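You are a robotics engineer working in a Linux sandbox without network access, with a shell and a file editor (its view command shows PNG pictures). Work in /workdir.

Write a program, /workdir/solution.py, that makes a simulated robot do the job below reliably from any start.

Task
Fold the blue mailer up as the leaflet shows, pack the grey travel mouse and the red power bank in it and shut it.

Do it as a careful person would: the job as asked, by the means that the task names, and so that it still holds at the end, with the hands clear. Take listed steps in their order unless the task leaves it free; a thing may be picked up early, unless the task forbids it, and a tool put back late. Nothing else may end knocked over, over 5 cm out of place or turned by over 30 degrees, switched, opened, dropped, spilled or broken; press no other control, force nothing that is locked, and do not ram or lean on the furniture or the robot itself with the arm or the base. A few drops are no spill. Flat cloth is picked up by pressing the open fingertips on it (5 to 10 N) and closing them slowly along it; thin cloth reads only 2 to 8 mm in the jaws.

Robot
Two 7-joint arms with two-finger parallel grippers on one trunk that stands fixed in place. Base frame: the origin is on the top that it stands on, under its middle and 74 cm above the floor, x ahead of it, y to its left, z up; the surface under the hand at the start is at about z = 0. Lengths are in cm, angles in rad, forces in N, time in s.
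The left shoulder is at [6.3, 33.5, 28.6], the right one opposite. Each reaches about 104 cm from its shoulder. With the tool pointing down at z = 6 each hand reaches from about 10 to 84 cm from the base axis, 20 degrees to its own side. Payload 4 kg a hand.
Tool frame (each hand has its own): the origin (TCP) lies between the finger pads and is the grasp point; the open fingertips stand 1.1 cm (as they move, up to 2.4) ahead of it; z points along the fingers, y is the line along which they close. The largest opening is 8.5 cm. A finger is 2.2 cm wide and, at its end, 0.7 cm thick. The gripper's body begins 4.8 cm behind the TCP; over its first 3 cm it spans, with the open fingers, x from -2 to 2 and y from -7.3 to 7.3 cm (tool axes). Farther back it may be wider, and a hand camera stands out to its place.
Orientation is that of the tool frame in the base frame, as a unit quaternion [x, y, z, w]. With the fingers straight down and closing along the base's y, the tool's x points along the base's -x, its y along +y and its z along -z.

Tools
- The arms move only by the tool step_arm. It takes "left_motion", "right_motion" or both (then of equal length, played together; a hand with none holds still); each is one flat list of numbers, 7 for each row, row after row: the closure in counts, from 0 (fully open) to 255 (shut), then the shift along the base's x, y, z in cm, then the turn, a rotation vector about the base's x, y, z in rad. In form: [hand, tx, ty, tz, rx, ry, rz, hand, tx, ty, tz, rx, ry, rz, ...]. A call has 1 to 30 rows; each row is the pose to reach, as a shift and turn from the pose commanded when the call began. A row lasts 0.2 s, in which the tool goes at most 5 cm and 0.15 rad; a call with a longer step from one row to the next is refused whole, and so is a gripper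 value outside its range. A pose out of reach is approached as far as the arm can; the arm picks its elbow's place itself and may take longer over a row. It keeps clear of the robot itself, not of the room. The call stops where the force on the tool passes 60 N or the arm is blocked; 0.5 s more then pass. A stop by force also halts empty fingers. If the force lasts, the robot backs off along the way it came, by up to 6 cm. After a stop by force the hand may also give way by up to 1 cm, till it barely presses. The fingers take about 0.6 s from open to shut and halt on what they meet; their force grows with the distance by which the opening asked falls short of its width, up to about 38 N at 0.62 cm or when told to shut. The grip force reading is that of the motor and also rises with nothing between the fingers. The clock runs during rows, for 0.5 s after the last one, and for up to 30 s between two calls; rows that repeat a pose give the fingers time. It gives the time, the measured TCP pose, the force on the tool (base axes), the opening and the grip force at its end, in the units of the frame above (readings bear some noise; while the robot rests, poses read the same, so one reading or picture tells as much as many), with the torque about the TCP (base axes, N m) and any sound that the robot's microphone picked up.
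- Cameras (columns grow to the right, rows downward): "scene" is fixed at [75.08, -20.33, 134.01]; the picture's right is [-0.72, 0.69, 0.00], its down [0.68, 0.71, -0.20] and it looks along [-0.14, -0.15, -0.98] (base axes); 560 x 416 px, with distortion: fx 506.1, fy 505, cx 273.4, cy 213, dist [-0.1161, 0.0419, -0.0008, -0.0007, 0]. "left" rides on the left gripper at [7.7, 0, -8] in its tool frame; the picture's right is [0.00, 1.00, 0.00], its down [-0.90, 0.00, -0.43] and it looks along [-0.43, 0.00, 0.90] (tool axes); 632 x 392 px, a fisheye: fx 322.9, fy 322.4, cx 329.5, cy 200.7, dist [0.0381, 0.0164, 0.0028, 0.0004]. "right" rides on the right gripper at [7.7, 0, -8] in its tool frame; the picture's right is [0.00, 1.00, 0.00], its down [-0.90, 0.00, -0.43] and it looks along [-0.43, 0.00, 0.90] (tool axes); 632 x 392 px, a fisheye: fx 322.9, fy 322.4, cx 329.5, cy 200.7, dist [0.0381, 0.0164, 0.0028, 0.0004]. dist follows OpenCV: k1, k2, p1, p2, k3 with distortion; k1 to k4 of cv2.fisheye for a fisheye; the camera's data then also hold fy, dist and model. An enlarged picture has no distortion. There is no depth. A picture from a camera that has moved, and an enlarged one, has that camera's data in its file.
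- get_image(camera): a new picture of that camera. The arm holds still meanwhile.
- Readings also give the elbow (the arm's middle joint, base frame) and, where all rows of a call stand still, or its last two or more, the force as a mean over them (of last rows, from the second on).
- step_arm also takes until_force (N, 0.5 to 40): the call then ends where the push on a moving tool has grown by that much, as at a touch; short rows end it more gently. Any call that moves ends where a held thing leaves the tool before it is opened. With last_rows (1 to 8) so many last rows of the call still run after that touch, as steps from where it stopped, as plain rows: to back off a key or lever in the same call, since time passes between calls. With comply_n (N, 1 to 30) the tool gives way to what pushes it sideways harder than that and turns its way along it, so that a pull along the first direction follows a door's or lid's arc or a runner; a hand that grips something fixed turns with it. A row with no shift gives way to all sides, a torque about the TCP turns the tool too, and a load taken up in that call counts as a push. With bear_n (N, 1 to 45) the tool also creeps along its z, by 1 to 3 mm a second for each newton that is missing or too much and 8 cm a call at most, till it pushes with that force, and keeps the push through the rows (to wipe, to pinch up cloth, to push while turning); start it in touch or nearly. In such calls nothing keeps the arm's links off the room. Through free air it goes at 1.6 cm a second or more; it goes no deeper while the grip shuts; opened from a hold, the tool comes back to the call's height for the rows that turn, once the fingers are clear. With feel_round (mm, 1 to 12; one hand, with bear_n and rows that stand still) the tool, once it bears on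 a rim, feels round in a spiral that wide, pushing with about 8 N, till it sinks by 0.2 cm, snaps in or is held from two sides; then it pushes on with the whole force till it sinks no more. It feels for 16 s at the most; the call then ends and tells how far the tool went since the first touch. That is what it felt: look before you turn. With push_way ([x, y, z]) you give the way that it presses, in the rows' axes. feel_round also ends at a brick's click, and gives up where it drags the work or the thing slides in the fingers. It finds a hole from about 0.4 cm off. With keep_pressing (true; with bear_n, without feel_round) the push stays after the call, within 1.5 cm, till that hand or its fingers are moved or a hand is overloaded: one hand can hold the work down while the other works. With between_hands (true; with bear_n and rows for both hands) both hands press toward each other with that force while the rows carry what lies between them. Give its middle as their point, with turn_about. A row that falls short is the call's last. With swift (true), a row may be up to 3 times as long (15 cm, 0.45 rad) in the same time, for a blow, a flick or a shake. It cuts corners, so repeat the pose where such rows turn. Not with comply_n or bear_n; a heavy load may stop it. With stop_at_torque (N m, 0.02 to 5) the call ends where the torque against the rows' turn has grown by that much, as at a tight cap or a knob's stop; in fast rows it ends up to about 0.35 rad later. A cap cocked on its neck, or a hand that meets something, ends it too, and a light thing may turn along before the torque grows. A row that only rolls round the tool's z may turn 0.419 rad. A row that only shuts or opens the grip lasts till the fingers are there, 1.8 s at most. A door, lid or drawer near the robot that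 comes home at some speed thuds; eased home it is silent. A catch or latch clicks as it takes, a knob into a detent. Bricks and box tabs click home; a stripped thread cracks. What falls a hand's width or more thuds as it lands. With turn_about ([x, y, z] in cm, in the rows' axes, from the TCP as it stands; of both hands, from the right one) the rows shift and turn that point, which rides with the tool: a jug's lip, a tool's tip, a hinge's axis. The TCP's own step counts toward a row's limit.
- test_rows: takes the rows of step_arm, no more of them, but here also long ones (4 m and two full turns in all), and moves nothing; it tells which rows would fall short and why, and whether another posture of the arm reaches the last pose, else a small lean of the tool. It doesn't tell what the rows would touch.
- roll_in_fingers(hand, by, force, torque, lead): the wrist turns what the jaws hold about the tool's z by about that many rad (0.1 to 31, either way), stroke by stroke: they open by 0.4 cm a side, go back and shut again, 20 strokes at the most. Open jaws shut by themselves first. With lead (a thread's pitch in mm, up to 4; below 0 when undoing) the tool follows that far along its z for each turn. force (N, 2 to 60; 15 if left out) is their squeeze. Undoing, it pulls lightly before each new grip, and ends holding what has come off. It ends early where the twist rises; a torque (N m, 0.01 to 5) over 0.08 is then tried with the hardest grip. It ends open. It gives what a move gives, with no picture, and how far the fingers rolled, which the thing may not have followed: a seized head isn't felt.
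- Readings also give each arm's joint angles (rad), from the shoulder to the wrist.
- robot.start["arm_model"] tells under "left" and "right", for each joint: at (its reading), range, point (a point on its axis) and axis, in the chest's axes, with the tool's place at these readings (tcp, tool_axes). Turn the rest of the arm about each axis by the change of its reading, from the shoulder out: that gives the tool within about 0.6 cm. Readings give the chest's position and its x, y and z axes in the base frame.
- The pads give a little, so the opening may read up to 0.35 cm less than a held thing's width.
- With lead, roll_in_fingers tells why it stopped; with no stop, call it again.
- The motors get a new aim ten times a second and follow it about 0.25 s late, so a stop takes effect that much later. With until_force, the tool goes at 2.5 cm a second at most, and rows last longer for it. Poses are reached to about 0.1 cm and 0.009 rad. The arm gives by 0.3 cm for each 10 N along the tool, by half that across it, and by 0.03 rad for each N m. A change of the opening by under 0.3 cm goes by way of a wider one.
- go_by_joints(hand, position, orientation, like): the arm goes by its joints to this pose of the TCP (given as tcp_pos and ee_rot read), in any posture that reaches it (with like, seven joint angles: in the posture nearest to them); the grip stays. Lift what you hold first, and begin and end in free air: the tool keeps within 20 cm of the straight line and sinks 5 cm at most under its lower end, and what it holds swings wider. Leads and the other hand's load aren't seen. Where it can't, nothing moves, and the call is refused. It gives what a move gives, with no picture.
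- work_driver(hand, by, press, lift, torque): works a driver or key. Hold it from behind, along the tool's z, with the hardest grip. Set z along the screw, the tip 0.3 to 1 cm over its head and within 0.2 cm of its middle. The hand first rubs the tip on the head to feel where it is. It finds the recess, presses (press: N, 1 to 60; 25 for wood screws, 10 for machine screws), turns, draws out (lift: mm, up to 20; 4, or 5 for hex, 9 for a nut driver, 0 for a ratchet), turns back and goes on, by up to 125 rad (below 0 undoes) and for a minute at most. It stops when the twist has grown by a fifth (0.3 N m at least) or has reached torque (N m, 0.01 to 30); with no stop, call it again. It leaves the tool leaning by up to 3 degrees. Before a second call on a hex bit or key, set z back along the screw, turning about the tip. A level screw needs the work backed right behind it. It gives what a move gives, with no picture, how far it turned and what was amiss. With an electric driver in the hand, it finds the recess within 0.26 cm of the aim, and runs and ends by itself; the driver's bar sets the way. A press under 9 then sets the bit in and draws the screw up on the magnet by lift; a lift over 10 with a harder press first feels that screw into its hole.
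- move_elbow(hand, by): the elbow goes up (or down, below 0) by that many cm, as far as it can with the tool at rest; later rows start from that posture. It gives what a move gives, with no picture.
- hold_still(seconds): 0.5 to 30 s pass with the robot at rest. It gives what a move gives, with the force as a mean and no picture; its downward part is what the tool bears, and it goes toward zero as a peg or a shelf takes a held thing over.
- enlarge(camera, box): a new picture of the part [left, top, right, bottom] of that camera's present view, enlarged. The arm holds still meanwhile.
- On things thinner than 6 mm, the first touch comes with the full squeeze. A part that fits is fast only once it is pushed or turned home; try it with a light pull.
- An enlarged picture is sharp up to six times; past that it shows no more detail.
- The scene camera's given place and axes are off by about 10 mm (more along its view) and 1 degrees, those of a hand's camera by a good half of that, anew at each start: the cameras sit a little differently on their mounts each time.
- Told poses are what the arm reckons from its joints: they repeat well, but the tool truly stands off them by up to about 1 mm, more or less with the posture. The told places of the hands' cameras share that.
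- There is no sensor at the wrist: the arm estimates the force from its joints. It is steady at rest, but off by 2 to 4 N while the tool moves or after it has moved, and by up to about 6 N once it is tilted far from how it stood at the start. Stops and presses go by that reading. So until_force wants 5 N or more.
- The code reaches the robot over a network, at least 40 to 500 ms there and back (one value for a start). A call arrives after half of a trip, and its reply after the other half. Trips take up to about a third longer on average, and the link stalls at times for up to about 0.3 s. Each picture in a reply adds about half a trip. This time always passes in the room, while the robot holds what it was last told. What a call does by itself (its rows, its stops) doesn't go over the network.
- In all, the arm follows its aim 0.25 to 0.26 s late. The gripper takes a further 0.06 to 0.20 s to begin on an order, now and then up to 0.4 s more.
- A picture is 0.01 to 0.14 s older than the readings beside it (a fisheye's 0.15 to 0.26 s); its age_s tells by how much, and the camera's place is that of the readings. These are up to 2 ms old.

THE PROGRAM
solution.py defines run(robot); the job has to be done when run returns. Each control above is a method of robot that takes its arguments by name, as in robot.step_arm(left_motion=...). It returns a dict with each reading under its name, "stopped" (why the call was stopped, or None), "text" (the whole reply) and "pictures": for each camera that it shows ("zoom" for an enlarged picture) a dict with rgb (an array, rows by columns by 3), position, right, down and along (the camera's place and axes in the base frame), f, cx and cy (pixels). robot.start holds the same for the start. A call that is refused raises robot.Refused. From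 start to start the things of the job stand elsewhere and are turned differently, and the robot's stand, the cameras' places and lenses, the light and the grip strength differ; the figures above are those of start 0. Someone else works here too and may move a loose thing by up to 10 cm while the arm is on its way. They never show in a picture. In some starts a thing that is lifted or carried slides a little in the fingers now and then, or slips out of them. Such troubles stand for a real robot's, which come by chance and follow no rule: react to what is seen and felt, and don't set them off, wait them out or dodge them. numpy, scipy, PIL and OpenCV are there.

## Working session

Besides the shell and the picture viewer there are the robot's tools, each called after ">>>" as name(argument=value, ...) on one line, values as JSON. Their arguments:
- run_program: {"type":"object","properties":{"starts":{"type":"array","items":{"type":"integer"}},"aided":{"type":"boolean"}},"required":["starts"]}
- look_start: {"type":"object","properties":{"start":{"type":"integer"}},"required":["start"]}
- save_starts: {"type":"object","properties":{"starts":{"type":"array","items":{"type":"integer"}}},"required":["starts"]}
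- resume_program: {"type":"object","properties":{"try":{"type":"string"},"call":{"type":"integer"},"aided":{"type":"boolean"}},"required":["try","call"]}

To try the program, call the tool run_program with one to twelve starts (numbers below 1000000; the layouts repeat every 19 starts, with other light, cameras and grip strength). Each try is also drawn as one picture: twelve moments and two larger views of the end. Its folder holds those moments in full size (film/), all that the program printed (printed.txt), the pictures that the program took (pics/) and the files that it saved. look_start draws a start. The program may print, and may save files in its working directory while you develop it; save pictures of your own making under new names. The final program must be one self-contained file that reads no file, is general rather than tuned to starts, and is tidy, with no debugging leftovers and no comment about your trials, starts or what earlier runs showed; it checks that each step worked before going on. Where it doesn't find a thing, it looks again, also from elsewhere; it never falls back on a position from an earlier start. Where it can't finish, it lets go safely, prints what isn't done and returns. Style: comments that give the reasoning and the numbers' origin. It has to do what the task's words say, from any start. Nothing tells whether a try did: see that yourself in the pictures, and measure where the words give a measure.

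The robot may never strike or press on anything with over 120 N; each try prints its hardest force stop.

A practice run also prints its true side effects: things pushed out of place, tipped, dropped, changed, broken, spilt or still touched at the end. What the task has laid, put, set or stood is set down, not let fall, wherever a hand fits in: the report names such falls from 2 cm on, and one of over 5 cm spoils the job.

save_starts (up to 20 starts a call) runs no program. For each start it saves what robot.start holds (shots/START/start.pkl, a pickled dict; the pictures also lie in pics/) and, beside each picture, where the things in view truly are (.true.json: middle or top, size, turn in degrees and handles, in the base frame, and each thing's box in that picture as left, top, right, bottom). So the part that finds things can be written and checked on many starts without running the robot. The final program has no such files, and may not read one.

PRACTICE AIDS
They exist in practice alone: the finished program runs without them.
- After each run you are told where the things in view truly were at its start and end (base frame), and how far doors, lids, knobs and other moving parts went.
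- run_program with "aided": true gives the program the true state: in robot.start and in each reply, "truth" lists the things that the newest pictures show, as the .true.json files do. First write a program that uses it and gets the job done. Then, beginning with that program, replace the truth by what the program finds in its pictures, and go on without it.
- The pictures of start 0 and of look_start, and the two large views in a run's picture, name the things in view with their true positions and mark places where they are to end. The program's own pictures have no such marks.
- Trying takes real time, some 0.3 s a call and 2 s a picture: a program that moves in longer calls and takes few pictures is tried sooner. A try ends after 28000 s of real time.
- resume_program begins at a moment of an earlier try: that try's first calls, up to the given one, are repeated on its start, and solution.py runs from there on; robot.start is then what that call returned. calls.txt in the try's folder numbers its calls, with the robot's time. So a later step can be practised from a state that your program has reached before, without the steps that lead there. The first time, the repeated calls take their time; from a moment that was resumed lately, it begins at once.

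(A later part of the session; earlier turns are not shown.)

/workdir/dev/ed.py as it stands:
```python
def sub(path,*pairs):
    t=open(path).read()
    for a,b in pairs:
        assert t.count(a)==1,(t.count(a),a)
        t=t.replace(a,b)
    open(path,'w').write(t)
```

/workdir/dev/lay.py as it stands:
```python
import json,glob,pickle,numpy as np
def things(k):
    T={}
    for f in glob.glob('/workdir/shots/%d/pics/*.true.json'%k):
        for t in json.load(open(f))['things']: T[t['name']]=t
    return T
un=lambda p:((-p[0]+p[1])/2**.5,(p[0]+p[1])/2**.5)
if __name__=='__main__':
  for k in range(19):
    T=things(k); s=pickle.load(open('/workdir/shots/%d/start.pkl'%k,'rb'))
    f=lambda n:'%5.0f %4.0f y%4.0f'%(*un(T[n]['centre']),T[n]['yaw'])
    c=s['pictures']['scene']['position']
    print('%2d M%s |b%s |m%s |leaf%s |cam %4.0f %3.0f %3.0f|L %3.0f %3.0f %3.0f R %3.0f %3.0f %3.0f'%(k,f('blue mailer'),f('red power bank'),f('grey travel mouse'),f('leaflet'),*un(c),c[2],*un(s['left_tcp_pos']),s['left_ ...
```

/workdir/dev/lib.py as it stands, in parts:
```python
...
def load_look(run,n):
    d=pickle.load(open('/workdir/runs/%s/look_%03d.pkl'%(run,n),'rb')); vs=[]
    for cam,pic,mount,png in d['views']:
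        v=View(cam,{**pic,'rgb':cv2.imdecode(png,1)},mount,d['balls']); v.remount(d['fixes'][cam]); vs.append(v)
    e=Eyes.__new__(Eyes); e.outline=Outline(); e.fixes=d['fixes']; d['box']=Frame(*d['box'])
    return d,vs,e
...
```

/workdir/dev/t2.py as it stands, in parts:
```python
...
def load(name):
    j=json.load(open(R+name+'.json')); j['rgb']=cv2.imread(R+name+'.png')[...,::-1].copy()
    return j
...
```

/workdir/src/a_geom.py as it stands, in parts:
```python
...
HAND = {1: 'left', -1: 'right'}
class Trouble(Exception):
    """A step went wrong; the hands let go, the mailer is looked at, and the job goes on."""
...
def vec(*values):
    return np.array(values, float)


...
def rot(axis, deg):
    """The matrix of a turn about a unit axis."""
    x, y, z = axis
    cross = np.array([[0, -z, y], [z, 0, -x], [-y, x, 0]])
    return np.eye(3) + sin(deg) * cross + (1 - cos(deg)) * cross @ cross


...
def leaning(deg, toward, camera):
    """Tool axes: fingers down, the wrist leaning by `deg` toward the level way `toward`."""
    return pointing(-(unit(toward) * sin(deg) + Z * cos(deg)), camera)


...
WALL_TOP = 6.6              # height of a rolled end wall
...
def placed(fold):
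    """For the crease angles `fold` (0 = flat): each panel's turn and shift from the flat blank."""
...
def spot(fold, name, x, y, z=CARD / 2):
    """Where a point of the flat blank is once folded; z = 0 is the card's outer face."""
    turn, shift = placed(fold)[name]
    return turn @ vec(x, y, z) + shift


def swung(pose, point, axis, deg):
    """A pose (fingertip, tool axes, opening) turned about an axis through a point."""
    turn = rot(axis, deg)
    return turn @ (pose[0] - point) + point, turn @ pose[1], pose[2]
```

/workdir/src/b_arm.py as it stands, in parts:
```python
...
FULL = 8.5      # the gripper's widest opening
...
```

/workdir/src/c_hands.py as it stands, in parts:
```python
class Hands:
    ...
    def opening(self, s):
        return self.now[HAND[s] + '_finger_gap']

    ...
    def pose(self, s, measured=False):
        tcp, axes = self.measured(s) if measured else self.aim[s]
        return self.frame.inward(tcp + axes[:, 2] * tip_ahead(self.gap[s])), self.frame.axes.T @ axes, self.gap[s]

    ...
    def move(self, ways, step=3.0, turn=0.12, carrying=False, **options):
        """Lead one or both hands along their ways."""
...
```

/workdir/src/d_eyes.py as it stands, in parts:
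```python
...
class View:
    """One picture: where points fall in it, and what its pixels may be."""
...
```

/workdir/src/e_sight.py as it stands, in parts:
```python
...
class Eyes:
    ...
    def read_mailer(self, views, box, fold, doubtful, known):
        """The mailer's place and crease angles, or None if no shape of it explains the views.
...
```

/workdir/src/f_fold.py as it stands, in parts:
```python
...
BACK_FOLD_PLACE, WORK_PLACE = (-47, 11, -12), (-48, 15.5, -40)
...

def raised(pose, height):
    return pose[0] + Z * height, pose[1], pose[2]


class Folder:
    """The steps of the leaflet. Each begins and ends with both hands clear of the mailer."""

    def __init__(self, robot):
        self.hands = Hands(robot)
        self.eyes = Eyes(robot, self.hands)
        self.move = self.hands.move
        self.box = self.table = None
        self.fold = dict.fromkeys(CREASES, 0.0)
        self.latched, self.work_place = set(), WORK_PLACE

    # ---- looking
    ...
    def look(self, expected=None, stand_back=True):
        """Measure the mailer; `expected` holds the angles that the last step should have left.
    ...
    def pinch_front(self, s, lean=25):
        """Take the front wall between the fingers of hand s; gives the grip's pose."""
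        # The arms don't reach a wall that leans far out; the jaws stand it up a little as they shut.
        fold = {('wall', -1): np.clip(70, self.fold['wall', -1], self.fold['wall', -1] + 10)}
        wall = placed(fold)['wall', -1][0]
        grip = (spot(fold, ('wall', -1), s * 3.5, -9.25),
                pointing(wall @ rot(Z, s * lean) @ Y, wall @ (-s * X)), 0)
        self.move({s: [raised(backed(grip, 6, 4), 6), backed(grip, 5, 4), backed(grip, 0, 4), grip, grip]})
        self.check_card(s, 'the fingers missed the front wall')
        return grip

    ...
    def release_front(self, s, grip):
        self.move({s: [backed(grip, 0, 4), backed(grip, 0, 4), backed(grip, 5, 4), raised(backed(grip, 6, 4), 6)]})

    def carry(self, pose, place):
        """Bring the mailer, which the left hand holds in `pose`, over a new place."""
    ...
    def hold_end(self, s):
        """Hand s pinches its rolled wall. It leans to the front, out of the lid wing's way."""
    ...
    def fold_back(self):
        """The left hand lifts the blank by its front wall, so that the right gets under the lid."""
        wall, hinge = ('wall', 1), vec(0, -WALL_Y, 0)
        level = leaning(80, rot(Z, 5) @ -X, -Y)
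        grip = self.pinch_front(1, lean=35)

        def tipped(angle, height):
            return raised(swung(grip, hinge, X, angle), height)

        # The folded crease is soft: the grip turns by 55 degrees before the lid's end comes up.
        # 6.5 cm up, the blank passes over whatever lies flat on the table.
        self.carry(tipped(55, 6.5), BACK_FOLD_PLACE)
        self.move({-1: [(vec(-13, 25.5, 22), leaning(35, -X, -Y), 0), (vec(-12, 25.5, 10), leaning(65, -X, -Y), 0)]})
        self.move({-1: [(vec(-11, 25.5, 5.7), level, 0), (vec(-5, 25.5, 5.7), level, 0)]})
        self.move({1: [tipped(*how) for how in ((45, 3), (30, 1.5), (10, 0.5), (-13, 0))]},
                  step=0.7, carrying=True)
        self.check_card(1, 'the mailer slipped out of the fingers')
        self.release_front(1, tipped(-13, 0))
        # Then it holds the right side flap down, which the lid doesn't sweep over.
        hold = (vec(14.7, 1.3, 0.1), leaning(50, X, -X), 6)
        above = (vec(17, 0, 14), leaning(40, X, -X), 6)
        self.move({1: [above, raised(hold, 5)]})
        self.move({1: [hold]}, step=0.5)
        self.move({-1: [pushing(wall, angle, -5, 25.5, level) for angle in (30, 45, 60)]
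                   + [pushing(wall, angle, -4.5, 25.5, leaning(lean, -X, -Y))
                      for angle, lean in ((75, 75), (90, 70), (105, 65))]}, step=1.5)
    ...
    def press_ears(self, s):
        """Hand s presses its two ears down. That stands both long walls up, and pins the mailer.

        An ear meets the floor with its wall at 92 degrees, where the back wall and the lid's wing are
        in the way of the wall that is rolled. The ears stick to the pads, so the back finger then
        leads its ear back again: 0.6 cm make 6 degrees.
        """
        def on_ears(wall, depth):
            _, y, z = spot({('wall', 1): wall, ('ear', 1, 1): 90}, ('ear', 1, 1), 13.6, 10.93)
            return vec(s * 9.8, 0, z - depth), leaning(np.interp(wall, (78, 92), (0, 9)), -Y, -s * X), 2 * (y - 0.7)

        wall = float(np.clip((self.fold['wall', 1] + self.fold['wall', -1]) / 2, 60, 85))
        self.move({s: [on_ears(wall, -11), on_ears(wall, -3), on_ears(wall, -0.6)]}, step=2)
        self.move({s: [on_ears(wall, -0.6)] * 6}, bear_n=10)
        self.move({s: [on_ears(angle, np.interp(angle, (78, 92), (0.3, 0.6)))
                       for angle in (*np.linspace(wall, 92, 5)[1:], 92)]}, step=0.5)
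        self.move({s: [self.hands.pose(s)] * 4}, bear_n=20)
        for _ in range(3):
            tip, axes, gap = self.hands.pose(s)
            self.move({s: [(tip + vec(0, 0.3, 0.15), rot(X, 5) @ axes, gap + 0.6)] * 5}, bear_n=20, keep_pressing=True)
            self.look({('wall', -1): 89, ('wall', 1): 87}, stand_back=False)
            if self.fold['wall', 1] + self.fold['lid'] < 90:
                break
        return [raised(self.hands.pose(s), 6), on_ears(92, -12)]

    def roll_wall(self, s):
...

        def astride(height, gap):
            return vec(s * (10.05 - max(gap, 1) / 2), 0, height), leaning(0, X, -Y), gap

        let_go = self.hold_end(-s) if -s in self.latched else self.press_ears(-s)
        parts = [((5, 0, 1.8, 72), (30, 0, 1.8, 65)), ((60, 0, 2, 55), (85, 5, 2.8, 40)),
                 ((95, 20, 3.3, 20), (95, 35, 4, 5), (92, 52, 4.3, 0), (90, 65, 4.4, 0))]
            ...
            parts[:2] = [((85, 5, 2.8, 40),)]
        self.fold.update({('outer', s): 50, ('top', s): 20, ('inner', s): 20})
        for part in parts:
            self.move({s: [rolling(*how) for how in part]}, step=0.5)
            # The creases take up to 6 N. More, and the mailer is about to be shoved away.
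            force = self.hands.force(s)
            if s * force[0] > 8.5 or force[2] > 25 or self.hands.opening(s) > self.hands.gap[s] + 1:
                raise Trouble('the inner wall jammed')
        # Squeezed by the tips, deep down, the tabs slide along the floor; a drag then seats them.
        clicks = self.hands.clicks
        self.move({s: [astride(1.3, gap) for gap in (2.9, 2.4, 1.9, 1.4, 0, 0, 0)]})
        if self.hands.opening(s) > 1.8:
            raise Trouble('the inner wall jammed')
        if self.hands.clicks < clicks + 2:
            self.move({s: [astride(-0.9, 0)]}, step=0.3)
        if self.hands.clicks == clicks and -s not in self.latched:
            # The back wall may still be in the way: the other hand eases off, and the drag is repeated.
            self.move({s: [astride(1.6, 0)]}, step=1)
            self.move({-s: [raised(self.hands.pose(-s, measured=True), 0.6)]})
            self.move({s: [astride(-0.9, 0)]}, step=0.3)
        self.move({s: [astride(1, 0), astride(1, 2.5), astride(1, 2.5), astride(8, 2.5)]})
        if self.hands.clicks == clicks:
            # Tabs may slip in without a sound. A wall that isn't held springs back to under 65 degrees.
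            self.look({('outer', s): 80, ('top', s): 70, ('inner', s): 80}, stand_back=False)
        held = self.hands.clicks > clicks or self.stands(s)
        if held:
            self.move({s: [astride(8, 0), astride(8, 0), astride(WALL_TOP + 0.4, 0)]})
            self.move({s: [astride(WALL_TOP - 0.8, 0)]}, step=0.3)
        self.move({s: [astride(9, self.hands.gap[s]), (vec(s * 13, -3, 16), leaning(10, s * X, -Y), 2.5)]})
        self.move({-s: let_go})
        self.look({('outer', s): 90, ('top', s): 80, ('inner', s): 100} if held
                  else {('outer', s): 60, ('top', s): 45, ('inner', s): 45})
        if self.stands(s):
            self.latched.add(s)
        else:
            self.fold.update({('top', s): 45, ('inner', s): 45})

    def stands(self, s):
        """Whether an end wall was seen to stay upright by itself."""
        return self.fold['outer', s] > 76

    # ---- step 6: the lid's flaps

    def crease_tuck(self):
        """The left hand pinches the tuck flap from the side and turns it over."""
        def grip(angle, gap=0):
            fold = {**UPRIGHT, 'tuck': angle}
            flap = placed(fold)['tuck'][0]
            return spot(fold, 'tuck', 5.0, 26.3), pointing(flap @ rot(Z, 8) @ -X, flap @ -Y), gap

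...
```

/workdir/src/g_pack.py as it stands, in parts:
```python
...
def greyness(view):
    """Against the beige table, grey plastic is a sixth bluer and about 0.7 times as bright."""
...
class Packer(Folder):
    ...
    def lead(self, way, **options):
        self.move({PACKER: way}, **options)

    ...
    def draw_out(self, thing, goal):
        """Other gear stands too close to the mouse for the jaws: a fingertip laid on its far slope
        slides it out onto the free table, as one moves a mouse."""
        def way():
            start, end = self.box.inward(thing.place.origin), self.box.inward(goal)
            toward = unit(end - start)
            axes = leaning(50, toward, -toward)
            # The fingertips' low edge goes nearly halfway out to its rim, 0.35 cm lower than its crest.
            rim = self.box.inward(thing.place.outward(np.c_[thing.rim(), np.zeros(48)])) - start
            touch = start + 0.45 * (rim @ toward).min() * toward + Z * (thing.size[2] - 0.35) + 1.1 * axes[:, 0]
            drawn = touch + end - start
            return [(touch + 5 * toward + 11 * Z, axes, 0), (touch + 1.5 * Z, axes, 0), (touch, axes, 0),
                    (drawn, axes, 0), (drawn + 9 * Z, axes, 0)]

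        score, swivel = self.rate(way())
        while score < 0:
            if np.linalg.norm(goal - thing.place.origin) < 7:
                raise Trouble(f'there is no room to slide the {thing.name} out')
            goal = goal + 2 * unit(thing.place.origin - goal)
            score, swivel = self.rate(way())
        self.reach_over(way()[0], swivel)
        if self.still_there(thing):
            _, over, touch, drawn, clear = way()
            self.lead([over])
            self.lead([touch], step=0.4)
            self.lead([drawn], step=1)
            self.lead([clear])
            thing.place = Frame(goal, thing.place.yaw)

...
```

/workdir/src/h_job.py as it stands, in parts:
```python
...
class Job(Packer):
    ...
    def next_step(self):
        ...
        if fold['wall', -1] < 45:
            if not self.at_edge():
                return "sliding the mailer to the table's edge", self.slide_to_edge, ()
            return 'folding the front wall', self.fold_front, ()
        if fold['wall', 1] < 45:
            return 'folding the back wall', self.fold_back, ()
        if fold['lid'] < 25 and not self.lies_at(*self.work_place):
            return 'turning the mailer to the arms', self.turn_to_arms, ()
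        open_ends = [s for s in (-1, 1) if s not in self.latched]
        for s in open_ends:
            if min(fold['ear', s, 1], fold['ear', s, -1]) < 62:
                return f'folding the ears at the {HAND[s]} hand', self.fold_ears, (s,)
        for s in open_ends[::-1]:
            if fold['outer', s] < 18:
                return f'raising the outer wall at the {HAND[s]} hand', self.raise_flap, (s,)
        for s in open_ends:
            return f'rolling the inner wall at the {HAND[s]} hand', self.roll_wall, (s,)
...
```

```bash
cd /workdir; cat src/e_sight.py; sed -n 1,133p src/c_hands.py
```

```text
# How a side flap may be left, as the angles of its outer wall, its top and its inner wall.
END_SHAPES = [(0, 0, 0), (38, 0, 0), (38, -15, 0), (50, 40, 0), (52, 40, 35), (55, 40, 65), (90, 80, 100)]


class Eyes:
    """Takes pictures, and keeps what is known of the cameras' mounting errors."""

    def __init__(self, robot, hands):
        self.robot, self.hands, self.outline = robot, hands, Outline()
        self.fixes = {camera: np.zeros(6) for camera in ('scene', 'left', 'right')}
        self.overview = self.view('scene', robot.start['pictures']['scene'])

    def view(self, camera, picture):
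        mount = np.eye(3) if camera == 'scene' else self.hands.measured(1 if camera == 'left' else -1)[1]
        view = View(camera, picture, mount, self.hands.balls())
        view.remount(self.fixes[camera])
        return view

    def take(self, camera):
        return self.view(camera, self.robot.get_image(camera=camera)['pictures'][camera])

    def close_up(self, middle, half):
        """The scene camera's picture of what lies within `half` cm of a point."""
        self.overview.remount(self.fixes['scene'])
        corners = self.overview.project(middle + half * np.array([X, -X, Y, -Y]))
        size = self.overview.rgb.shape[1::-1]
        low, high = np.clip(corners.min(0), 0, size), np.clip(corners.max(0), 0, size)
        if (high - low).min() < 40:
            return self.take('scene')
        box = [int(x) for x in (*low, *high)]
        return self.view('scene', self.robot.enlarge(camera='scene', box=box)['pictures']['zoom'])

    def all_views(self, middle, half=32):
        # The scene comes first: a hand camera's picture lags, and the arm has by then come to rest.
        return [self.close_up(middle, half), self.take('left'), self.take('right')]

    def read_mailer(self, views, box, fold, doubtful, known):
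        """The mailer's place and crease angles, or None if no shape of it explains the views.

        `fold` is what is expected. The `doubtful` creases may be anywhere, the `known` ones are
        held by the box itself, those that were never bent stay flat, and the rest may have crept.
        """
        outline = self.outline
        state = np.r_[box.origin[:2], box.yaw, [fold[name] for name in CREASES]]
        spread = np.r_[5, 5, 10, [0 if name in known else 10 if name in doubtful or abs(fold[name]) > 8 else 2
                                  for name in CREASES]]
        steps = np.where(spread == 10, 8.0, 0.0)
        steps[:3] = 2, 2, 4

        def cover(trial):
            # A crease that the views don't show stays as expected: a pixel for each degree off.
            return outline.cover(views, trial) - np.abs(trial - expected)[3:].sum()

        def best_of(names, choices):
            trials = np.tile(state, (len(choices) + 1, 1))
            trials[1:, [3 + CREASES.index(name) for name in names]] = choices
            return max(trials, key=cover)

        expected, best = state, (0.0, None)
        for thorough in (False, True):
            if thorough:
                # Someone may have moved it, or a crease may have given way.
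                doubtful = [name for name in CREASES if name not in known]
                starts = [state + np.r_[dx, dy, turn, np.zeros(len(CREASES))] for dx in range(-12, 13, 6)
                          for dy in range(-12, 13, 6) for turn in (-40, -20, 0, 20, 40)]
                state = max(starts, key=cover)
            state = climb(cover, state, steps[:3], 2)[0]
            for s in [s for s in ENDS if ('top', s) in doubtful]:
                state = best_of([('outer', s), ('top', s), ('inner', s)], END_SHAPES)
            for name in [name for name in CREASES if name in doubtful]:
                state = best_of([name], [[angle] for angle in range(0, 121, 10)])
            state = climb(cover, state, steps, 3)[0]
            state, tally = outline.fit(views, state, spread, self.fixes)
            in_view, fitting = tally.sum(0)
            share = fitting / max(in_view, 100)
            if share > best[0] + 0.03:
                best = (share, state)
            if share > 0.8:
                break
        # Panels seen edge-on show no blue, so even the right shape may fit only two thirds of its rim.
        share, state = best
        return (Frame(state[:2], state[2]), dict(zip(CREASES, state[3:]))) if share > 0.55 else None


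class Hands:
    """Moves the hands. A pose is (fingertips' middle, tool axes, opening), given in `frame`."""

    def __init__(self, robot):
        self.robot, self.now, self.frame = robot, robot.start, Frame()
        self.arms = {s: Arm(robot.start, HAND[s]) for s in ENDS}
        # step_arm takes shifts from the pose last commanded, so that pose is kept track of.
        self.aim = {s: self.measured(s) for s in ENDS}
        self.gap = {s: min(FULL, self.opening(s)) for s in ENDS}
        self.clicks = 0

    def measured(self, s):
        return vec(*self.now[HAND[s] + '_tcp_pos']), Rotation.from_quat(self.now[HAND[s] + '_ee_rot']).as_matrix()

    def opening(self, s):
        return self.now[HAND[s] + '_finger_gap']

    def joints(self, s):
        return vec(*self.now[HAND[s] + '_joint angles'])

    def force(self, s):
        return vec(*self.now[HAND[s] + '_contact_force']) @ self.frame.axes

    def pose(self, s, measured=False):
        tcp, axes = self.measured(s) if measured else self.aim[s]
        return self.frame.inward(tcp + axes[:, 2] * tip_ahead(self.gap[s])), self.frame.axes.T @ axes, self.gap[s]

    def tcp(self, pose):
        """The TCP's place and axes in the base frame for a pose."""
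        axes = self.frame.axes @ pose[1]
        return self.frame.outward(pose[0]) - axes[:, 2] * tip_ahead(pose[2]), axes

    def balls(self):
        return np.vstack([self.arms[s].balls(self.joints(s), min(FULL, self.opening(s))) for s in ENDS])

    def call(self, control, **arguments):
        try:
            self.now = getattr(self.robot, control)(**arguments)
        except self.robot.Refused as refusal:
            raise Trouble(f'{control} was refused: {refusal}') from refusal
        self.clicks += sum(line.count('click') for line in self.now['text'].splitlines()
                           if line.startswith('heard'))
        return self.now['stopped']

    def rows(self, s, way, step, turn):
        """A way cut into rows of at most `step` cm and `turn` rad."""
        rows, (tip, axes, gap) = [], self.pose(s)
        for next_tip, next_axes, next_gap in way:
            shift, swing = vec(*next_tip) - tip, turn_between(axes, next_axes)
            count = math.ceil(max(np.linalg.norm(shift) / step, np.linalg.norm(swing) / turn,
                                  abs(next_gap - gap) / 2.5, 0.5) - 1e-6)
            rows += [(tip + shift * t, Rotation.from_rotvec(swing * t).as_matrix() @ axes,
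                      gap + (next_gap - gap) * t) for t in np.arange(1, count + 1) / count]
            tip, axes, gap = rows[-1]
        return rows

    def move(self, ways, step=3.0, turn=0.12, carrying=False, **options):
        """Lead one or both hands along their ways."""
        if -1 in ways:
            self.keep_elbow_up()
        rows = {s: self.rows(s, way, step, turn) for s, way in ways.items()}
        resumed = 0
        while any(rows.values()):
            count, motions = min(30, max(map(len, rows.values()))), {}
            for s in rows:
                part = (rows[s] + (rows[s][-1:] or [self.pose(s)]) * count)[:count]
                (from_tcp, from_axes), motion = self.aim[s], []
                for pose in part:
                    tcp, axes = self.aim[s] = self.tcp(pose)
                    motion += [round(255 * (1 - pose[2] / FULL)), *(tcp - from_tcp), *turn_between(from_axes, axes)]
                motions[HAND[s] + '_motion'], self.gap[s] = [float(x) for x in motion], part[-1][2]
            stopped = self.call('step_arm', **motions, **options)
            astray = [s for s in rows if self.astray(s)]
            for s in ENDS:
                if stopped or s in astray or (s in rows and 'bear_n' in options):
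                    self.aim[s] = self.measured(s)
            # A row that is out of reach ends the call too, though that doesn't count as a stop.
            ended = stopped or astray and re.search('out of reach.*|$', self.now['text']).group()
            if not ended:
                rows = {s: rows[s][count:] for s in rows}
                continue
            row = re.search(r'rows? (\d+)', ended)
            done = min(count, int(row.group(1)) if row else count) - 1
            for s in rows:
                self.gap[s] = rows[s][min(done, len(rows[s]) - 1)][2] if rows[s] else self.gap[s]
            # Card that slides off a finger counts as a lost load; that does no harm.
            harmless = not stopped or ('left the tool' in stopped and not carrying)
            resumed += 1
            if not harmless or resumed > 5:
                raise Trouble(ended.split(';')[0])
            # Rows that are out of reach come in stretches, so the next one is left out too.
            rows = {s: self.rows(s, rows[s][done:] if stopped else rows[s][done + 2:] or rows[s][done + 1:], step, turn)
                    for s in rows}

    def astray(self, s):
        """Whether a hand is farther from its aim than its give (0.03 cm a newton) explains.

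        The robot's own aim has then changed too: a row fell short, or a press had been kept up.
        """
        (tcp, axes), (aim, aim_axes) = self.measured(s), self.aim[s]
        load = np.linalg.norm(self.force(s))
        return (np.linalg.norm(tcp - aim) > 0.3 + 0.06 * load
                or np.linalg.norm(turn_between(axes, aim_axes)) > 0.03 + 0.006 * load)

    def keep_elbow_up(self):
        """The right elbow tends to swing out behind, toward the partition at the table's back."""
        arm = self.arms[-1]
        if math.degrees(arm.swivel(arm.forward(self.joints(-1))[2])) < -22:
            self.call('move_elbow', hand=HAND[-1], by=6)

    def travel(self, s, pose, swivel=0):
        """Go to a pose in free air and take the elbow-up posture there, as rows let it drift."""
        arm, (tcp, axes) = self.arms[s], self.tcp(pose)
        angles = arm.posture(tcp, axes, swivel)
        if angles is None or arm.room(angles) < 0:
            raise Trouble(f'the {HAND[s]} arm has no posture for the pose wanted')
        stopped = self.call('go_by_joints', hand=HAND[s], position=tcp.tolist(), like=angles.tolist(),
                            orientation=Rotation.from_matrix(axes).as_quat().tolist())
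        self.aim[s] = self.measured(s)
        if stopped:
            self.aim[-s] = self.measured(-s)
            raise Trouble(stopped.split(';')[0])

    def settle(self, poses):
        """Lead the hands to poses in free air; an arm whose posture has drifted gets a fresh one."""
        self.move({s: [pose] for s, pose in poses.items()}, step=4, turn=0.14)
        for s, pose in poses.items():
            angles = self.arms[s].posture(*self.tcp(pose), 0)
            if (angles is not None and self.arms[s].room(angles) > 3
                    and np.abs(angles - self.joints(s)).max() > math.radians(45)):
                self.travel(s, pose)
```

```bash
cd /workdir; for s in 0 10 12 15; do echo == $s; grep -A1 "heard" runs/058_start$s/log.txt | cut -c1-110; done; grep "lwt=" runs/058_start15/log.txt | tail -3 | cut -c1-130; cat > dev/fv.py <<'E'
from lib import *
run,n=sys.argv[1],int(sys.argv[2])
L=pickle.load(open('/workdir/runs/%s/find_%03d.pkl'%(run,n),'rb')); out=[]
for cam,pic,eye,axes,png,op in L:
    v=View(cam,{**pic,'rgb':cv2.imdecode(png,1)},np.eye(3),np.zeros((0,4))+0); v.open=cv2.imdecode(op,0).astype(np.float32)
    im=v.picture['rgb'][...,::-1].copy(); im[v.open<.5]=im[v.open<.5]*.6+np.array([0,0,60])
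    g=np.dstack([greyness(v)*255]*3).astype(np.uint8); print(cam,im.shape,v.table_light)
    out.append(np.hstack([cv2.resize(x,(632,420)) for x in (im,g)]))
cv2.imwrite('/workdir/pics/s.png',np.vstack(out))
E
cd dev; python3 fv.py 058_start15 250; sed -n 1,75p ../src/d_eyes.py
python3 - <<'E'
from lib import *
for s,ns in ((0,(125,129)),(10,(123,127)),(12,(125,129)),(15,(125,129,150,154,158)),(3,(123,127,131,161,165,169)),(5,(123,127,131))):
    for n in ns:
        d,vs,e=load_look('058_start%d'%s,n); g=e.read_mailer(vs,d['box'],d['fold'],*d['args']); f=d['true'][1]
        print(s,n,'seen bw %.1f lid %.1f fw %.1f'%(g[1]['wall',1],g[1]['lid'],g[1]['wall',-1]),'true',f['wall',1],f['lid'],f['wall',-1])
E
```

```text
== 0
    >> heard: click, click
  136 roll_wall:42 lwt=82 liw=98 |R -9.3,0.0,0.5 F4,8,32 g0.9 s14 r29
--
    >> heard: click, click
  160 roll_wall:55 riw=97 rwt=82 |L 9.5,-0.1,6.6 F1,1,11 g0.0 s-21 r54
== 10
    >> heard: click, click
  134 roll_wall:42 lwt=84 liw=96 |R -9.4,-0.1,0.5 F4,5,38 g0.9 s14 r29
--
    >> heard: click, click
  151 roll_wall:42 rwt=81 riw=99 |L 9.6,-0.1,1.1 F8,5,33 g0.9 s40 r40
== 12
    >> heard: click, click
  136 roll_wall:42 lwt=84 liw=97 |R -9.4,-0.2,0.9 F-1,9,45 g0.9 s14 r30
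--
    >> heard: click, click
  154 roll_wall:42 rwt=81 riw=99 |L 9.5,-0.1,1.5 F13,9,40 g0.9 s-20 r59
== 15
    >> heard: click, click
  200 roll_wall:42 rwt=81 riw=100 M0.1,-0.9,0.2 y+0 t0 |L 9.6,-0.1,1.0 F8,6,31 g0.9 s-21 r59
  163 roll_wall:38 lwt=70 liw=110 |R -9.6,0.2,1.0 F1,-2,1 g0.9 s22 r29
  205 roll_wall:57 lwt=75 liw=104 M-0.0,-0.9,0.2 y+0 t0 |R -16.0,-5.0,14.0 F-0,-3,-1 g3.5 s28 r32
  222 crease_wing:11 lwt=77 M0.1,-0.4,0.2 y+0 t0 |L 12.5,10.4,11.6 F0,2,-0 g4.2 s73 r18
scene (414, 560, 3) 195.70248413085938
right (392, 632, 3) 184.79385375976562
# -------------------------------------------------------------------------------- seeing

class View:
    """One picture: where points fall in it, and what its pixels may be."""

    def __init__(self, camera, picture, mount, balls):
        self.camera, self.picture, self.mount = camera, picture, mount
        self.remount(np.zeros(6))
        rgb = cv2.GaussianBlur(picture['rgb'].astype(np.float32), (0, 0), 0.7)
        # The bright, warm pixels are mostly table: scaled to be neutral, they undo the colour cast.
        warm = rgb[(rgb[..., 2] < 1.1 * rgb[..., 0]) & (rgb.max(2) < 250) & (rgb.min(2) > 20)]
        if len(warm) > 100:
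            bright = warm[warm.sum(1) >= np.median(warm.sum(1))]
            rgb = rgb / np.median(bright / bright[:, :1], axis=0).astype(np.float32)
            self.table_light = float(np.median(bright[:, 0]))
        else:
            self.table_light = 180.0
        self.rgb = rgb
        self.open = self.past_robot(balls)
        # (blue - red) / blue is about 0.5 on the card and under 0.2 on grey and black things.
        # Cloth of a deeper blue has less green than the card's two thirds of its blue.
        red, green, blue = rgb.transpose(2, 0, 1)
        self.blue = np.minimum((blue - red) / (blue + 20) - 0.27, (green + 8) / (blue + 8) - 0.45)
        self.card = np.clip(cv2.resize(self.blue, None, fx=0.5, fy=0.5, interpolation=cv2.INTER_AREA) * 10,
                            -1, 1) * cv2.resize(self.open, None, fx=0.5, fy=0.5)

    def remount(self, fix):
        """Correct the told camera pose by a shift (cm) and a turn (degrees) in its mount's axes."""
        told = self.picture
        turn = Rotation.from_rotvec(self.mount @ np.radians(fix[3:])).as_matrix()
        self.eye = np.asarray(told['position']) + self.mount @ fix[:3]
        self.axes = turn @ np.column_stack([told['right'], told['down'], told['along']])

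    def project(self, points):
        """Pixel (column, row) of each point, by OpenCV's lens models."""
        told = self.picture
        local = (np.asarray(points, float) - self.eye) @ self.axes
        off_axis = np.hypot(local[..., 0], local[..., 1]) + 1e-9
        k = told.get('dist')
        if k is not None and told.get('model') == 'fisheye':
            angle = np.arctan2(off_axis, local[..., 2])
            scale = angle * np.polyval([*k[::-1], 1], np.minimum(angle, 1.5) ** 2) / off_axis
            x, y = local[..., 0] * scale, local[..., 1] * scale
        else:
            depth = np.maximum(local[..., 2], 0.1 * off_axis)
            x, y = local[..., 0] / depth, local[..., 1] / depth
            if k is not None:
                r2 = np.minimum(x * x + y * y, 1.0)
                scale = 1 + k[0] * r2 + k[1] * r2 ** 2 + k[4] * r2 ** 3
                x, y = (x * scale + 2 * k[2] * x * y + k[3] * (r2 + 2 * x * x),
                        y * scale + k[2] * (r2 + 2 * y * y) + 2 * k[3] * x * y)
        return np.stack([told['f'] * x + told['cx'], told.get('fy', told['f']) * y + told['cy']], -1)

    def past_robot(self, balls):
        """1 where the picture looks past the robot, 0 where an arm or a hand may be."""
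        mask = np.ones(self.rgb.shape[:2], np.float32)
        slack = 2.0 if self.camera == 'scene' else 0.3      # what the told camera pose may be off by
        ring = np.radians(np.arange(0, 360, 30))
        for *centre, radius in balls:
            ray = centre - self.eye
            if ray @ self.axes[:, 2] > radius + 1:
                across = pointing(ray, self.axes[:, 0] + 0.1 * self.axes[:, 1])
                rim = centre + (radius + slack) * np.c_[np.cos(ring), np.sin(ring)] @ across[:, :2].T
                cv2.fillPoly(mask, [self.project(rim).astype(np.int32)], 0)
        return mask


def sample(image, pixels):
    """An image's values at an array of pixels; 0 outside it."""
    grid = pixels.reshape(-1, pixels.shape[-2], 2).astype(np.float32)
    return cv2.remap(image, grid, None, cv2.INTER_LINEAR).reshape(pixels.shape[:-1])


def climb(score, start, steps, halvings):
    """Pattern search: walk each parameter by its step while the score rises, then halve the steps."""
0 125 seen bw 91.2 lid 0.9 fw 92.4 true 90.8 -0.0 89.3
0 129 seen bw 86.7 lid 0.6 fw 94.3 true 86.1 -0.0 91.0
10 123 seen bw 89.7 lid 1.1 fw 91.9 true 89.9 0.1 88.4
10 127 seen bw 88.0 lid 1.1 fw 93.4 true 88.0 0.2 90.1
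12 125 seen bw 90.3 lid 0.1 fw 91.2 true 89.8 -0.0 88.3
12 129 seen bw 87.9 lid -0.2 fw 93.6 true 87.1 0.0 90.5
15 125 seen bw 90.7 lid 0.8 fw 90.6 true 90.7 0.3 88.6
15 129 seen bw 88.7 lid 0.9 fw 92.2 true 88.5 0.3 90.1
15 150 seen bw 92.0 lid 0.2 fw 94.8 true 92.3 -1.2 92.3
15 154 seen bw 90.5 lid 0.4 fw 94.5 true 90.8 -0.8 92.3
15 158 seen bw 85.5 lid 0.4 fw 95.3 true 84.2 -0.4 92.3
3 123 seen bw 91.5 lid 0.9 fw 94.0 true 91.2 -0.0 92.3
3 127 seen bw 90.1 lid 0.8 fw 93.5 true 89.6 -0.0 92.3
3 131 seen bw 84.1 lid -0.0 fw 93.3 true 82.6 0.1 92.3
3 161 seen bw 93.2 lid 0.6 fw 92.7 true 92.3 0.1 91.8
3 165 seen bw 91.5 lid 0.5 fw 93.3 true 90.4 0.1 92.2
3 169 seen bw 85.1 lid 0.2 fw 93.5 true 84.0 0.1 92.2
5 123 seen bw 90.7 lid 1.7 fw 95.7 true 90.7 0.1 92.2
5 127 seen bw 89.0 lid 1.2 fw 96.6 true 88.5 0.1 92.3
5 131 seen bw 83.3 lid 0.2 fw 97.6 true 82.2 -0.1 92.3
```

View /workdir/pics/s.png

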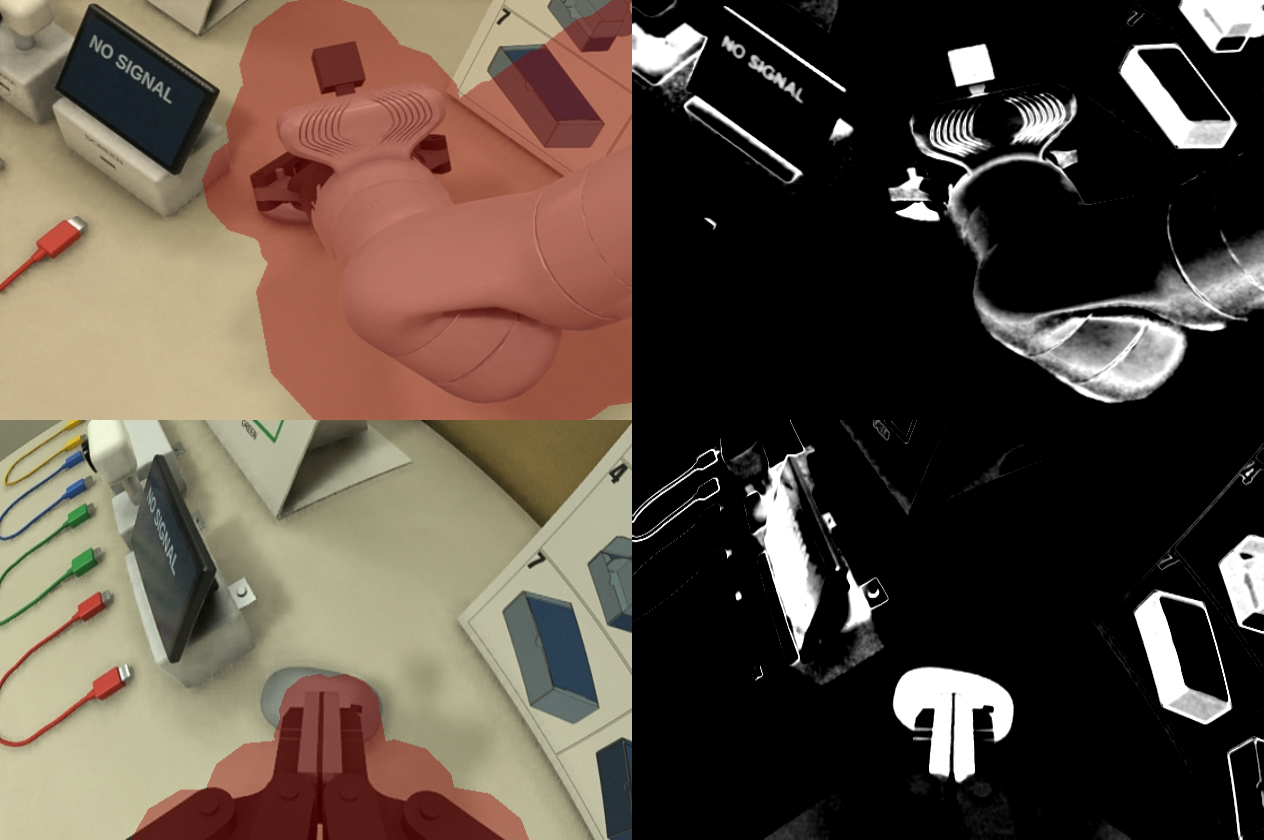

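```bash
cd /workdir/dev; python3 - <<'E'
from ed import sub
sub('/workdir/src/f_fold.py',
("""def raised(pose, height):
    return pose[0] + Z * height, pose[1], pose[2]
""","""def raised(pose, height):
    return pose[0] + Z * height, pose[1], pose[2]


def astride(s, height, gap):
    \"\"\"The fingers straight down on either side of an end wall, the outer one touching it.\"\"\"
    return vec(s * (10.05 - max(gap, 1) / 2), 0, height), leaning(0, X, -Y), gap
"""),
("""        self.latched, self.work_place = set(), WORK_PLACE
""","""        self.work_place = WORK_PLACE
        self.latched, self.silent = set(), set()    # the ends that stand; those whose tabs weren't heard
"""),
("""        fold = {('wall', -1): np.clip(70, self.fold['wall', -1], self.fold['wall', -1] + 10)}
        wall = placed(fold)['wall', -1][0]
        grip = (spot(fold, ('wall', -1), s * 3.5, -9.25),
""","""        self.fold['wall', -1] = np.clip(70, self.fold['wall', -1], self.fold['wall', -1] + 10)
        wall = placed(self.fold)['wall', -1][0]
        grip = (spot(self.fold, ('wall', -1), s * 3.5, -9.25),
"""),
("""        grip = self.pinch_front(1, lean=35)

        def tipped(angle, height):
            return raised(swung(grip, hinge, X, angle), height)

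        # The folded crease is soft: the grip turns by 55 degrees before the lid's end comes up.
        # 6.5 cm up, the blank passes over whatever lies flat on the table.
        self.carry(tipped(55, 6.5), BACK_FOLD_PLACE)
""","""        # The folded crease is soft: under the blank's weight it opens to about 28 degrees, and to
        # less once it is tired. Holding the wall lower than that keeps the lid's end up.
        low = np.clip(0.6 * self.fold['wall', -1] - 28, 10, 20)
        grip = self.pinch_front(1, lean=35)

        def tipped(angle, height):
            return raised(swung(grip, hinge, X, self.fold['wall', -1] - angle), height)

        # 8 cm up, the blank passes over whatever lies flat on the table.
        self.carry(tipped(low, 8), BACK_FOLD_PLACE)
"""),
("""((45, 3), (30, 1.5), (10, 0.5), (-13, 0))]},""","""((35, 3), (50, 1.5), (70, 0.5), (93, 0))]},"""),
("""self.release_front(1, tipped(-13, 0))""","""self.release_front(1, tipped(93, 0))"""),
("""        in the way of the wall that is rolled. The ears stick to the pads, so the back finger then
        leads its ear back again: 0.6 cm make 6 degrees.
""","""        in the way of the wall that is rolled; under 85, the ear is. The ears stick to the pads, so
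        the back finger leads its ear back to about 88. Gives the pose before that, and the way off.
"""),
("""        for _ in range(3):
            tip, axes, gap = self.hands.pose(s)
            self.move({s: [(tip + vec(0, 0.3, 0.15), rot(X, 5) @ axes, gap + 0.6)] * 5}, bear_n=20, keep_pressing=True)
            self.look({('wall', -1): 89, ('wall', 1): 87}, stand_back=False)
            if self.fold['wall', 1] + self.fold['lid'] < 90:
                break
        return [raised(self.hands.pose(s), 6), on_ears(92, -12)]
""","""        upright = self.hands.pose(s)

        def ease(share):
            tip, axes, gap = self.hands.pose(s)
            self.move({s: [(tip + share * vec(0, 0.3, 0.15), rot(X, 5 * share) @ axes, gap + 0.6 * share)] * 5},
                      bear_n=20, keep_pressing=True)

        ease(1)
        ease(1)
        self.look({('wall', -1): 90, ('wall', 1): 88}, stand_back=False)
        if self.fold['wall', 1] > 91:
            ease(0.5)
        return upright, [raised(self.hands.pose(s), 6), on_ears(92, -12)]
"""),
("""        def astride(height, gap):
            return vec(s * (10.05 - max(gap, 1) / 2), 0, height), leaning(0, X, -Y), gap

        let_go = self.hold_end(-s) if -s in self.latched else self.press_ears(-s)
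""","""        upright, let_go = (None, self.hold_end(-s)) if -s in self.latched else self.press_ears(-s)
"""))
t=open('/workdir/src/f_fold.py').read()
a=t.index("        # Squeezed by the tips, deep down"); b=t.index("    # ---- step 6")
t=t[:a]+'''        # Squeezed by the tips, deep down, the tabs slide along the floor; a drag then seats them.
        both = self.hands.clicks + 2
        self.move({s: [astride(s, 1.3, gap) for gap in (2.9, 2.4, 1.9, 1.4, 0, 0, 0)]})
        if self.hands.opening(s) > 1.3:
            self.move({s: [astride(s, 1.3, 0)] * 4 + [astride(s, 1.6, 2.4)] * 2 + [astride(s, 1.3, 0)] * 6})
        if self.hands.opening(s) > 1.8:
            raise Trouble('the inner wall jammed')
        if self.hands.clicks < both:
            self.move({s: [astride(s, -0.9, 0)]}, step=0.3)
        if self.hands.clicks < both and upright:
            # An ear may stand too high: the other hand rights the back wall, and the drag is repeated.
            self.move({s: [astride(s, 1.6, 0)]}, step=1)
            self.move({-s: [upright] * 5}, bear_n=20, keep_pressing=True)
            self.move({s: [astride(s, -0.9, 0)]}, step=0.3)
        held = self.hands.clicks >= both
        self.leave_wall(s, press=held)
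        self.move({-s: let_go})
        self.look({('outer', s): 90, ('top', s): 80, ('inner', s): 100} if held
                  else {('outer', s): 65, ('top', s): 50, ('inner', s): 65})
        # A wall that its tabs don't hold springs back to under 65 degrees.
        if self.fold['outer', s] > 76:
            self.latched.add(s)
            if self.hands.clicks < both:
                self.silent.add(s)
        else:
            self.fold.update({('top', s): 45, ('inner', s): 45})

    def leave_wall(self, s, press):
        """Hand s lets go of its end wall, and maybe presses the wall's top down with its fingertips."""
        self.move({s: [astride(s, 1, 0), astride(s, 1, 3), astride(s, 1, 3), astride(s, 8, 3 if press else 5)]})
        if press:
            self.move({s: [astride(s, 8, 0), astride(s, 8, 0), astride(s, WALL_TOP + 0.4, 0)]})
            self.move({s: [astride(s, WALL_TOP - 0.8, 0)]}, step=0.3)
        gap = self.hands.gap[s]
        self.move({s: [astride(s, 10, gap), (vec(s * 13, -3, 16), leaning(10, s * X, -Y), max(gap, 2.5))]})

    def press_home(self, s):
        """The tabs of a wall that stands, but didn't click, are only partly in: it is dragged and pressed again."""
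        self.silent.discard(s)
        self.move({s: [(vec(s * 13, -3, 16), leaning(10, s * X, -Y), 3), astride(s, 9, 3), astride(s, 1.6, 3)]
                   + [astride(s, 1.6, 0)] * 4})
        self.move({s: [astride(s, -0.9, 0)]}, step=0.3)
        self.leave_wall(s, press=True)
        self.latched.discard(s)
        self.look({('outer', s): 90, ('top', s): 80, ('inner', s): 100})
        if self.fold['outer', s] > 76:
            self.latched.add(s)

'''+t[b:]
open('/workdir/src/f_fold.py','w').write(t)
sub('/workdir/src/h_job.py',("""        open_ends = [""","""        for s in self.silent:
            return f'pressing the wall at the {HAND[s]} hand home', self.press_home, (s,)
        open_ends = ["""))
sub('/workdir/src/g_pack.py',("""[(touch + 5 * toward + 11 * Z, axes, 0), (touch + 1.5 * Z, axes, 0), (touch, axes, 0),
                    (drawn, axes, 0), (drawn + 9 * Z, axes, 0)]""","""[(touch + 10 * toward + 11 * Z, axes, FULL), (touch + 3 * toward + 7 * Z, axes, 0),
                    (touch + 1.5 * Z, axes, 0), (touch, axes, 0), (drawn, axes, 0), (drawn + 9 * Z, axes, 0)]"""),
("""            _, over, touch, drawn, clear = way()
            self.lead([over])""","""            _, near, over, touch, drawn, clear = way()
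            self.lead([near, over])"""),
("""            drawn = touch + end - start
""","""            drawn = touch + end - start
            # It starts short of the mouse and open, so that the hand's camera sees it past the fingers.
"""))
E
cd ..; LIMIT=36 sh mk.sh; cd dev; head -30 mock.py | cut -c1-200; timeout 100 python3 mock.py 12 0 8 2>&1 | tail; timeout 200 python3 mock2.py 2>&1 | tail -25
```

```text
# kinematic dry run: joint room along every move, for given swivels
from lib import *
VERB=len(sys.argv)<4
class Mock:
    class Refused(Exception): pass
    def __init__(s,start):
        s.start=start; s.arms={h:Arm(start,h) for h in ('left','right')}; s.q={h:vec(*start[h+'_joint angles']) for h in s.arms}
        s.p={h:s.arms[h].forward(s.q[h])[:2] for h in s.arms}; s.g={h:8.5 for h in s.arms}; s.worst={}; s.trace=[]
    def reply(s):
        r={'stopped':None,'text':'heard: click, click'}
        for h in s.arms:
            r.update({h+'_tcp_pos':s.p[h][0],h+'_ee_rot':Rotation.from_matrix(s.p[h][1]).as_quat(),h+'_finger_gap':max(s.g[h],.55),h+'_joint angles':s.q[h],h+'_contact_force':[0,0,0]})
        return r
    def track(s,h):
        a=s.arms[h]; sw=math.degrees(a.swivel(a.forward(s.q[h])[2])); best=None
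        for w in (sw,sw-4,sw+4):
            q=a.solve(*s.p[h],w,s.q[h].copy())
            if q is not None:
                v=min(a.room(q),20)-.02*abs(w)-.01*np.degrees(np.abs(q-s.q[h]).max())
                if best is None or v>best[0]: best=(v,q,w)
        if best is None: room,q,w=-99,s.q[h],sw
        else: _,q,w=best; room=a.room(q)
        s.q[h]=q; s.trace.append((h,q.copy(),s.g[h]))
        if room<s.worst.get(h,(999,))[0]: s.worst[h]=(room,np.degrees(q).round().astype(int).tolist(),round(w),sys._getframe(4).f_lineno if False else s.line)
    def step_arm(s,**k):
        f=sys._getframe(1)
        while f.f_code.co_name in ('call','move','settle'): f=f.f_back
        s.line='%s:%d'%(f.f_code.co_name,f.f_lineno-f.f_code.co_firstlineno)
        for h in s.arms:
            if h+'_motion' in k:
0 folding the back wall l 4 [56, 47, 16, 141, -160, 60, 168] s-11 fold_back:23 r 8 [-45, 79, -18, 69, -7, 109, 67] s-20 fold_back:15
0 folding the ears at the left hand l 8 [9, 45, -22, 137, -129, 38, 102] s16 fold_ears:15
0 creasing the tuck flap l 10 [-6, 46, -16, 135, -101, 71, 2] s12 crease_tuck:8
8 folding the back wall l 4 [55, 47, 16, 141, -160, 60, 169] s-10 fold_back:23 r 8 [-45, 79, -18, 69, -7, 109, 67] s-20 fold_back:15
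8 folding the ears at the left hand l 8 [9, 45, -22, 137, -129, 38, 102] s16 fold_ears:15
8 creasing the tuck flap l 10 [-6, 46, -16, 135, -101, 71, 2] s12 crease_tuck:8
0 | q2 lean25 n18 | q1 lean25 n5 | 3s
1 | q2 lean25 n17 | q2 lean25 n4 | 3s
2 | q2 lean25 n17 | q0 lean-12 n2 [r -27 <lambda>:0]| 3s
3 | q2 lean25 n17 | q3 lean25 n4 | 3s
4 | q2 lean25 n15 | q3 lean0 n3 [r 6 lead:1]| 3s
5 | q2 lean25 n11 | q2 lean25 n5 | 3s
6 | q2 lean25 n11 | q2 lean25 n6 | 3s
7 | q0 lean25 n18 | q3 lean25 n4 | 4s
8 | q2 lean25 n11 | q3 lean25 n4 | 3s
9 | q0 lean25 n17 | q3 lean25 n5 | 3s
10 | q0 lean25 n5 | q2 lean25 n10 | 3s
11 | q0 lean25 n16 | q2 lean-12 n2 | 4s
12 | q0 lean12 n17 | q3 lean12 n5 [r 6 lead:1]| 4s
13 | q2 lean25 n16 | q3 lean40 n2 | 4s
14 | q2 lean25 n18 | q2 lean-12 n2 | 3s
15 | q0 lean25 n5 | q0 lean-12 n3 | 3s
16 | q2 lean25 n17 | q0 lean-12 n3 | 4s
17 | q2 lean25 n17 | q0 lean12 n4 [r 8 lead:1]| 4s
18 | q2 lean25 n18 | q3 lean25 n5 | 4s
```

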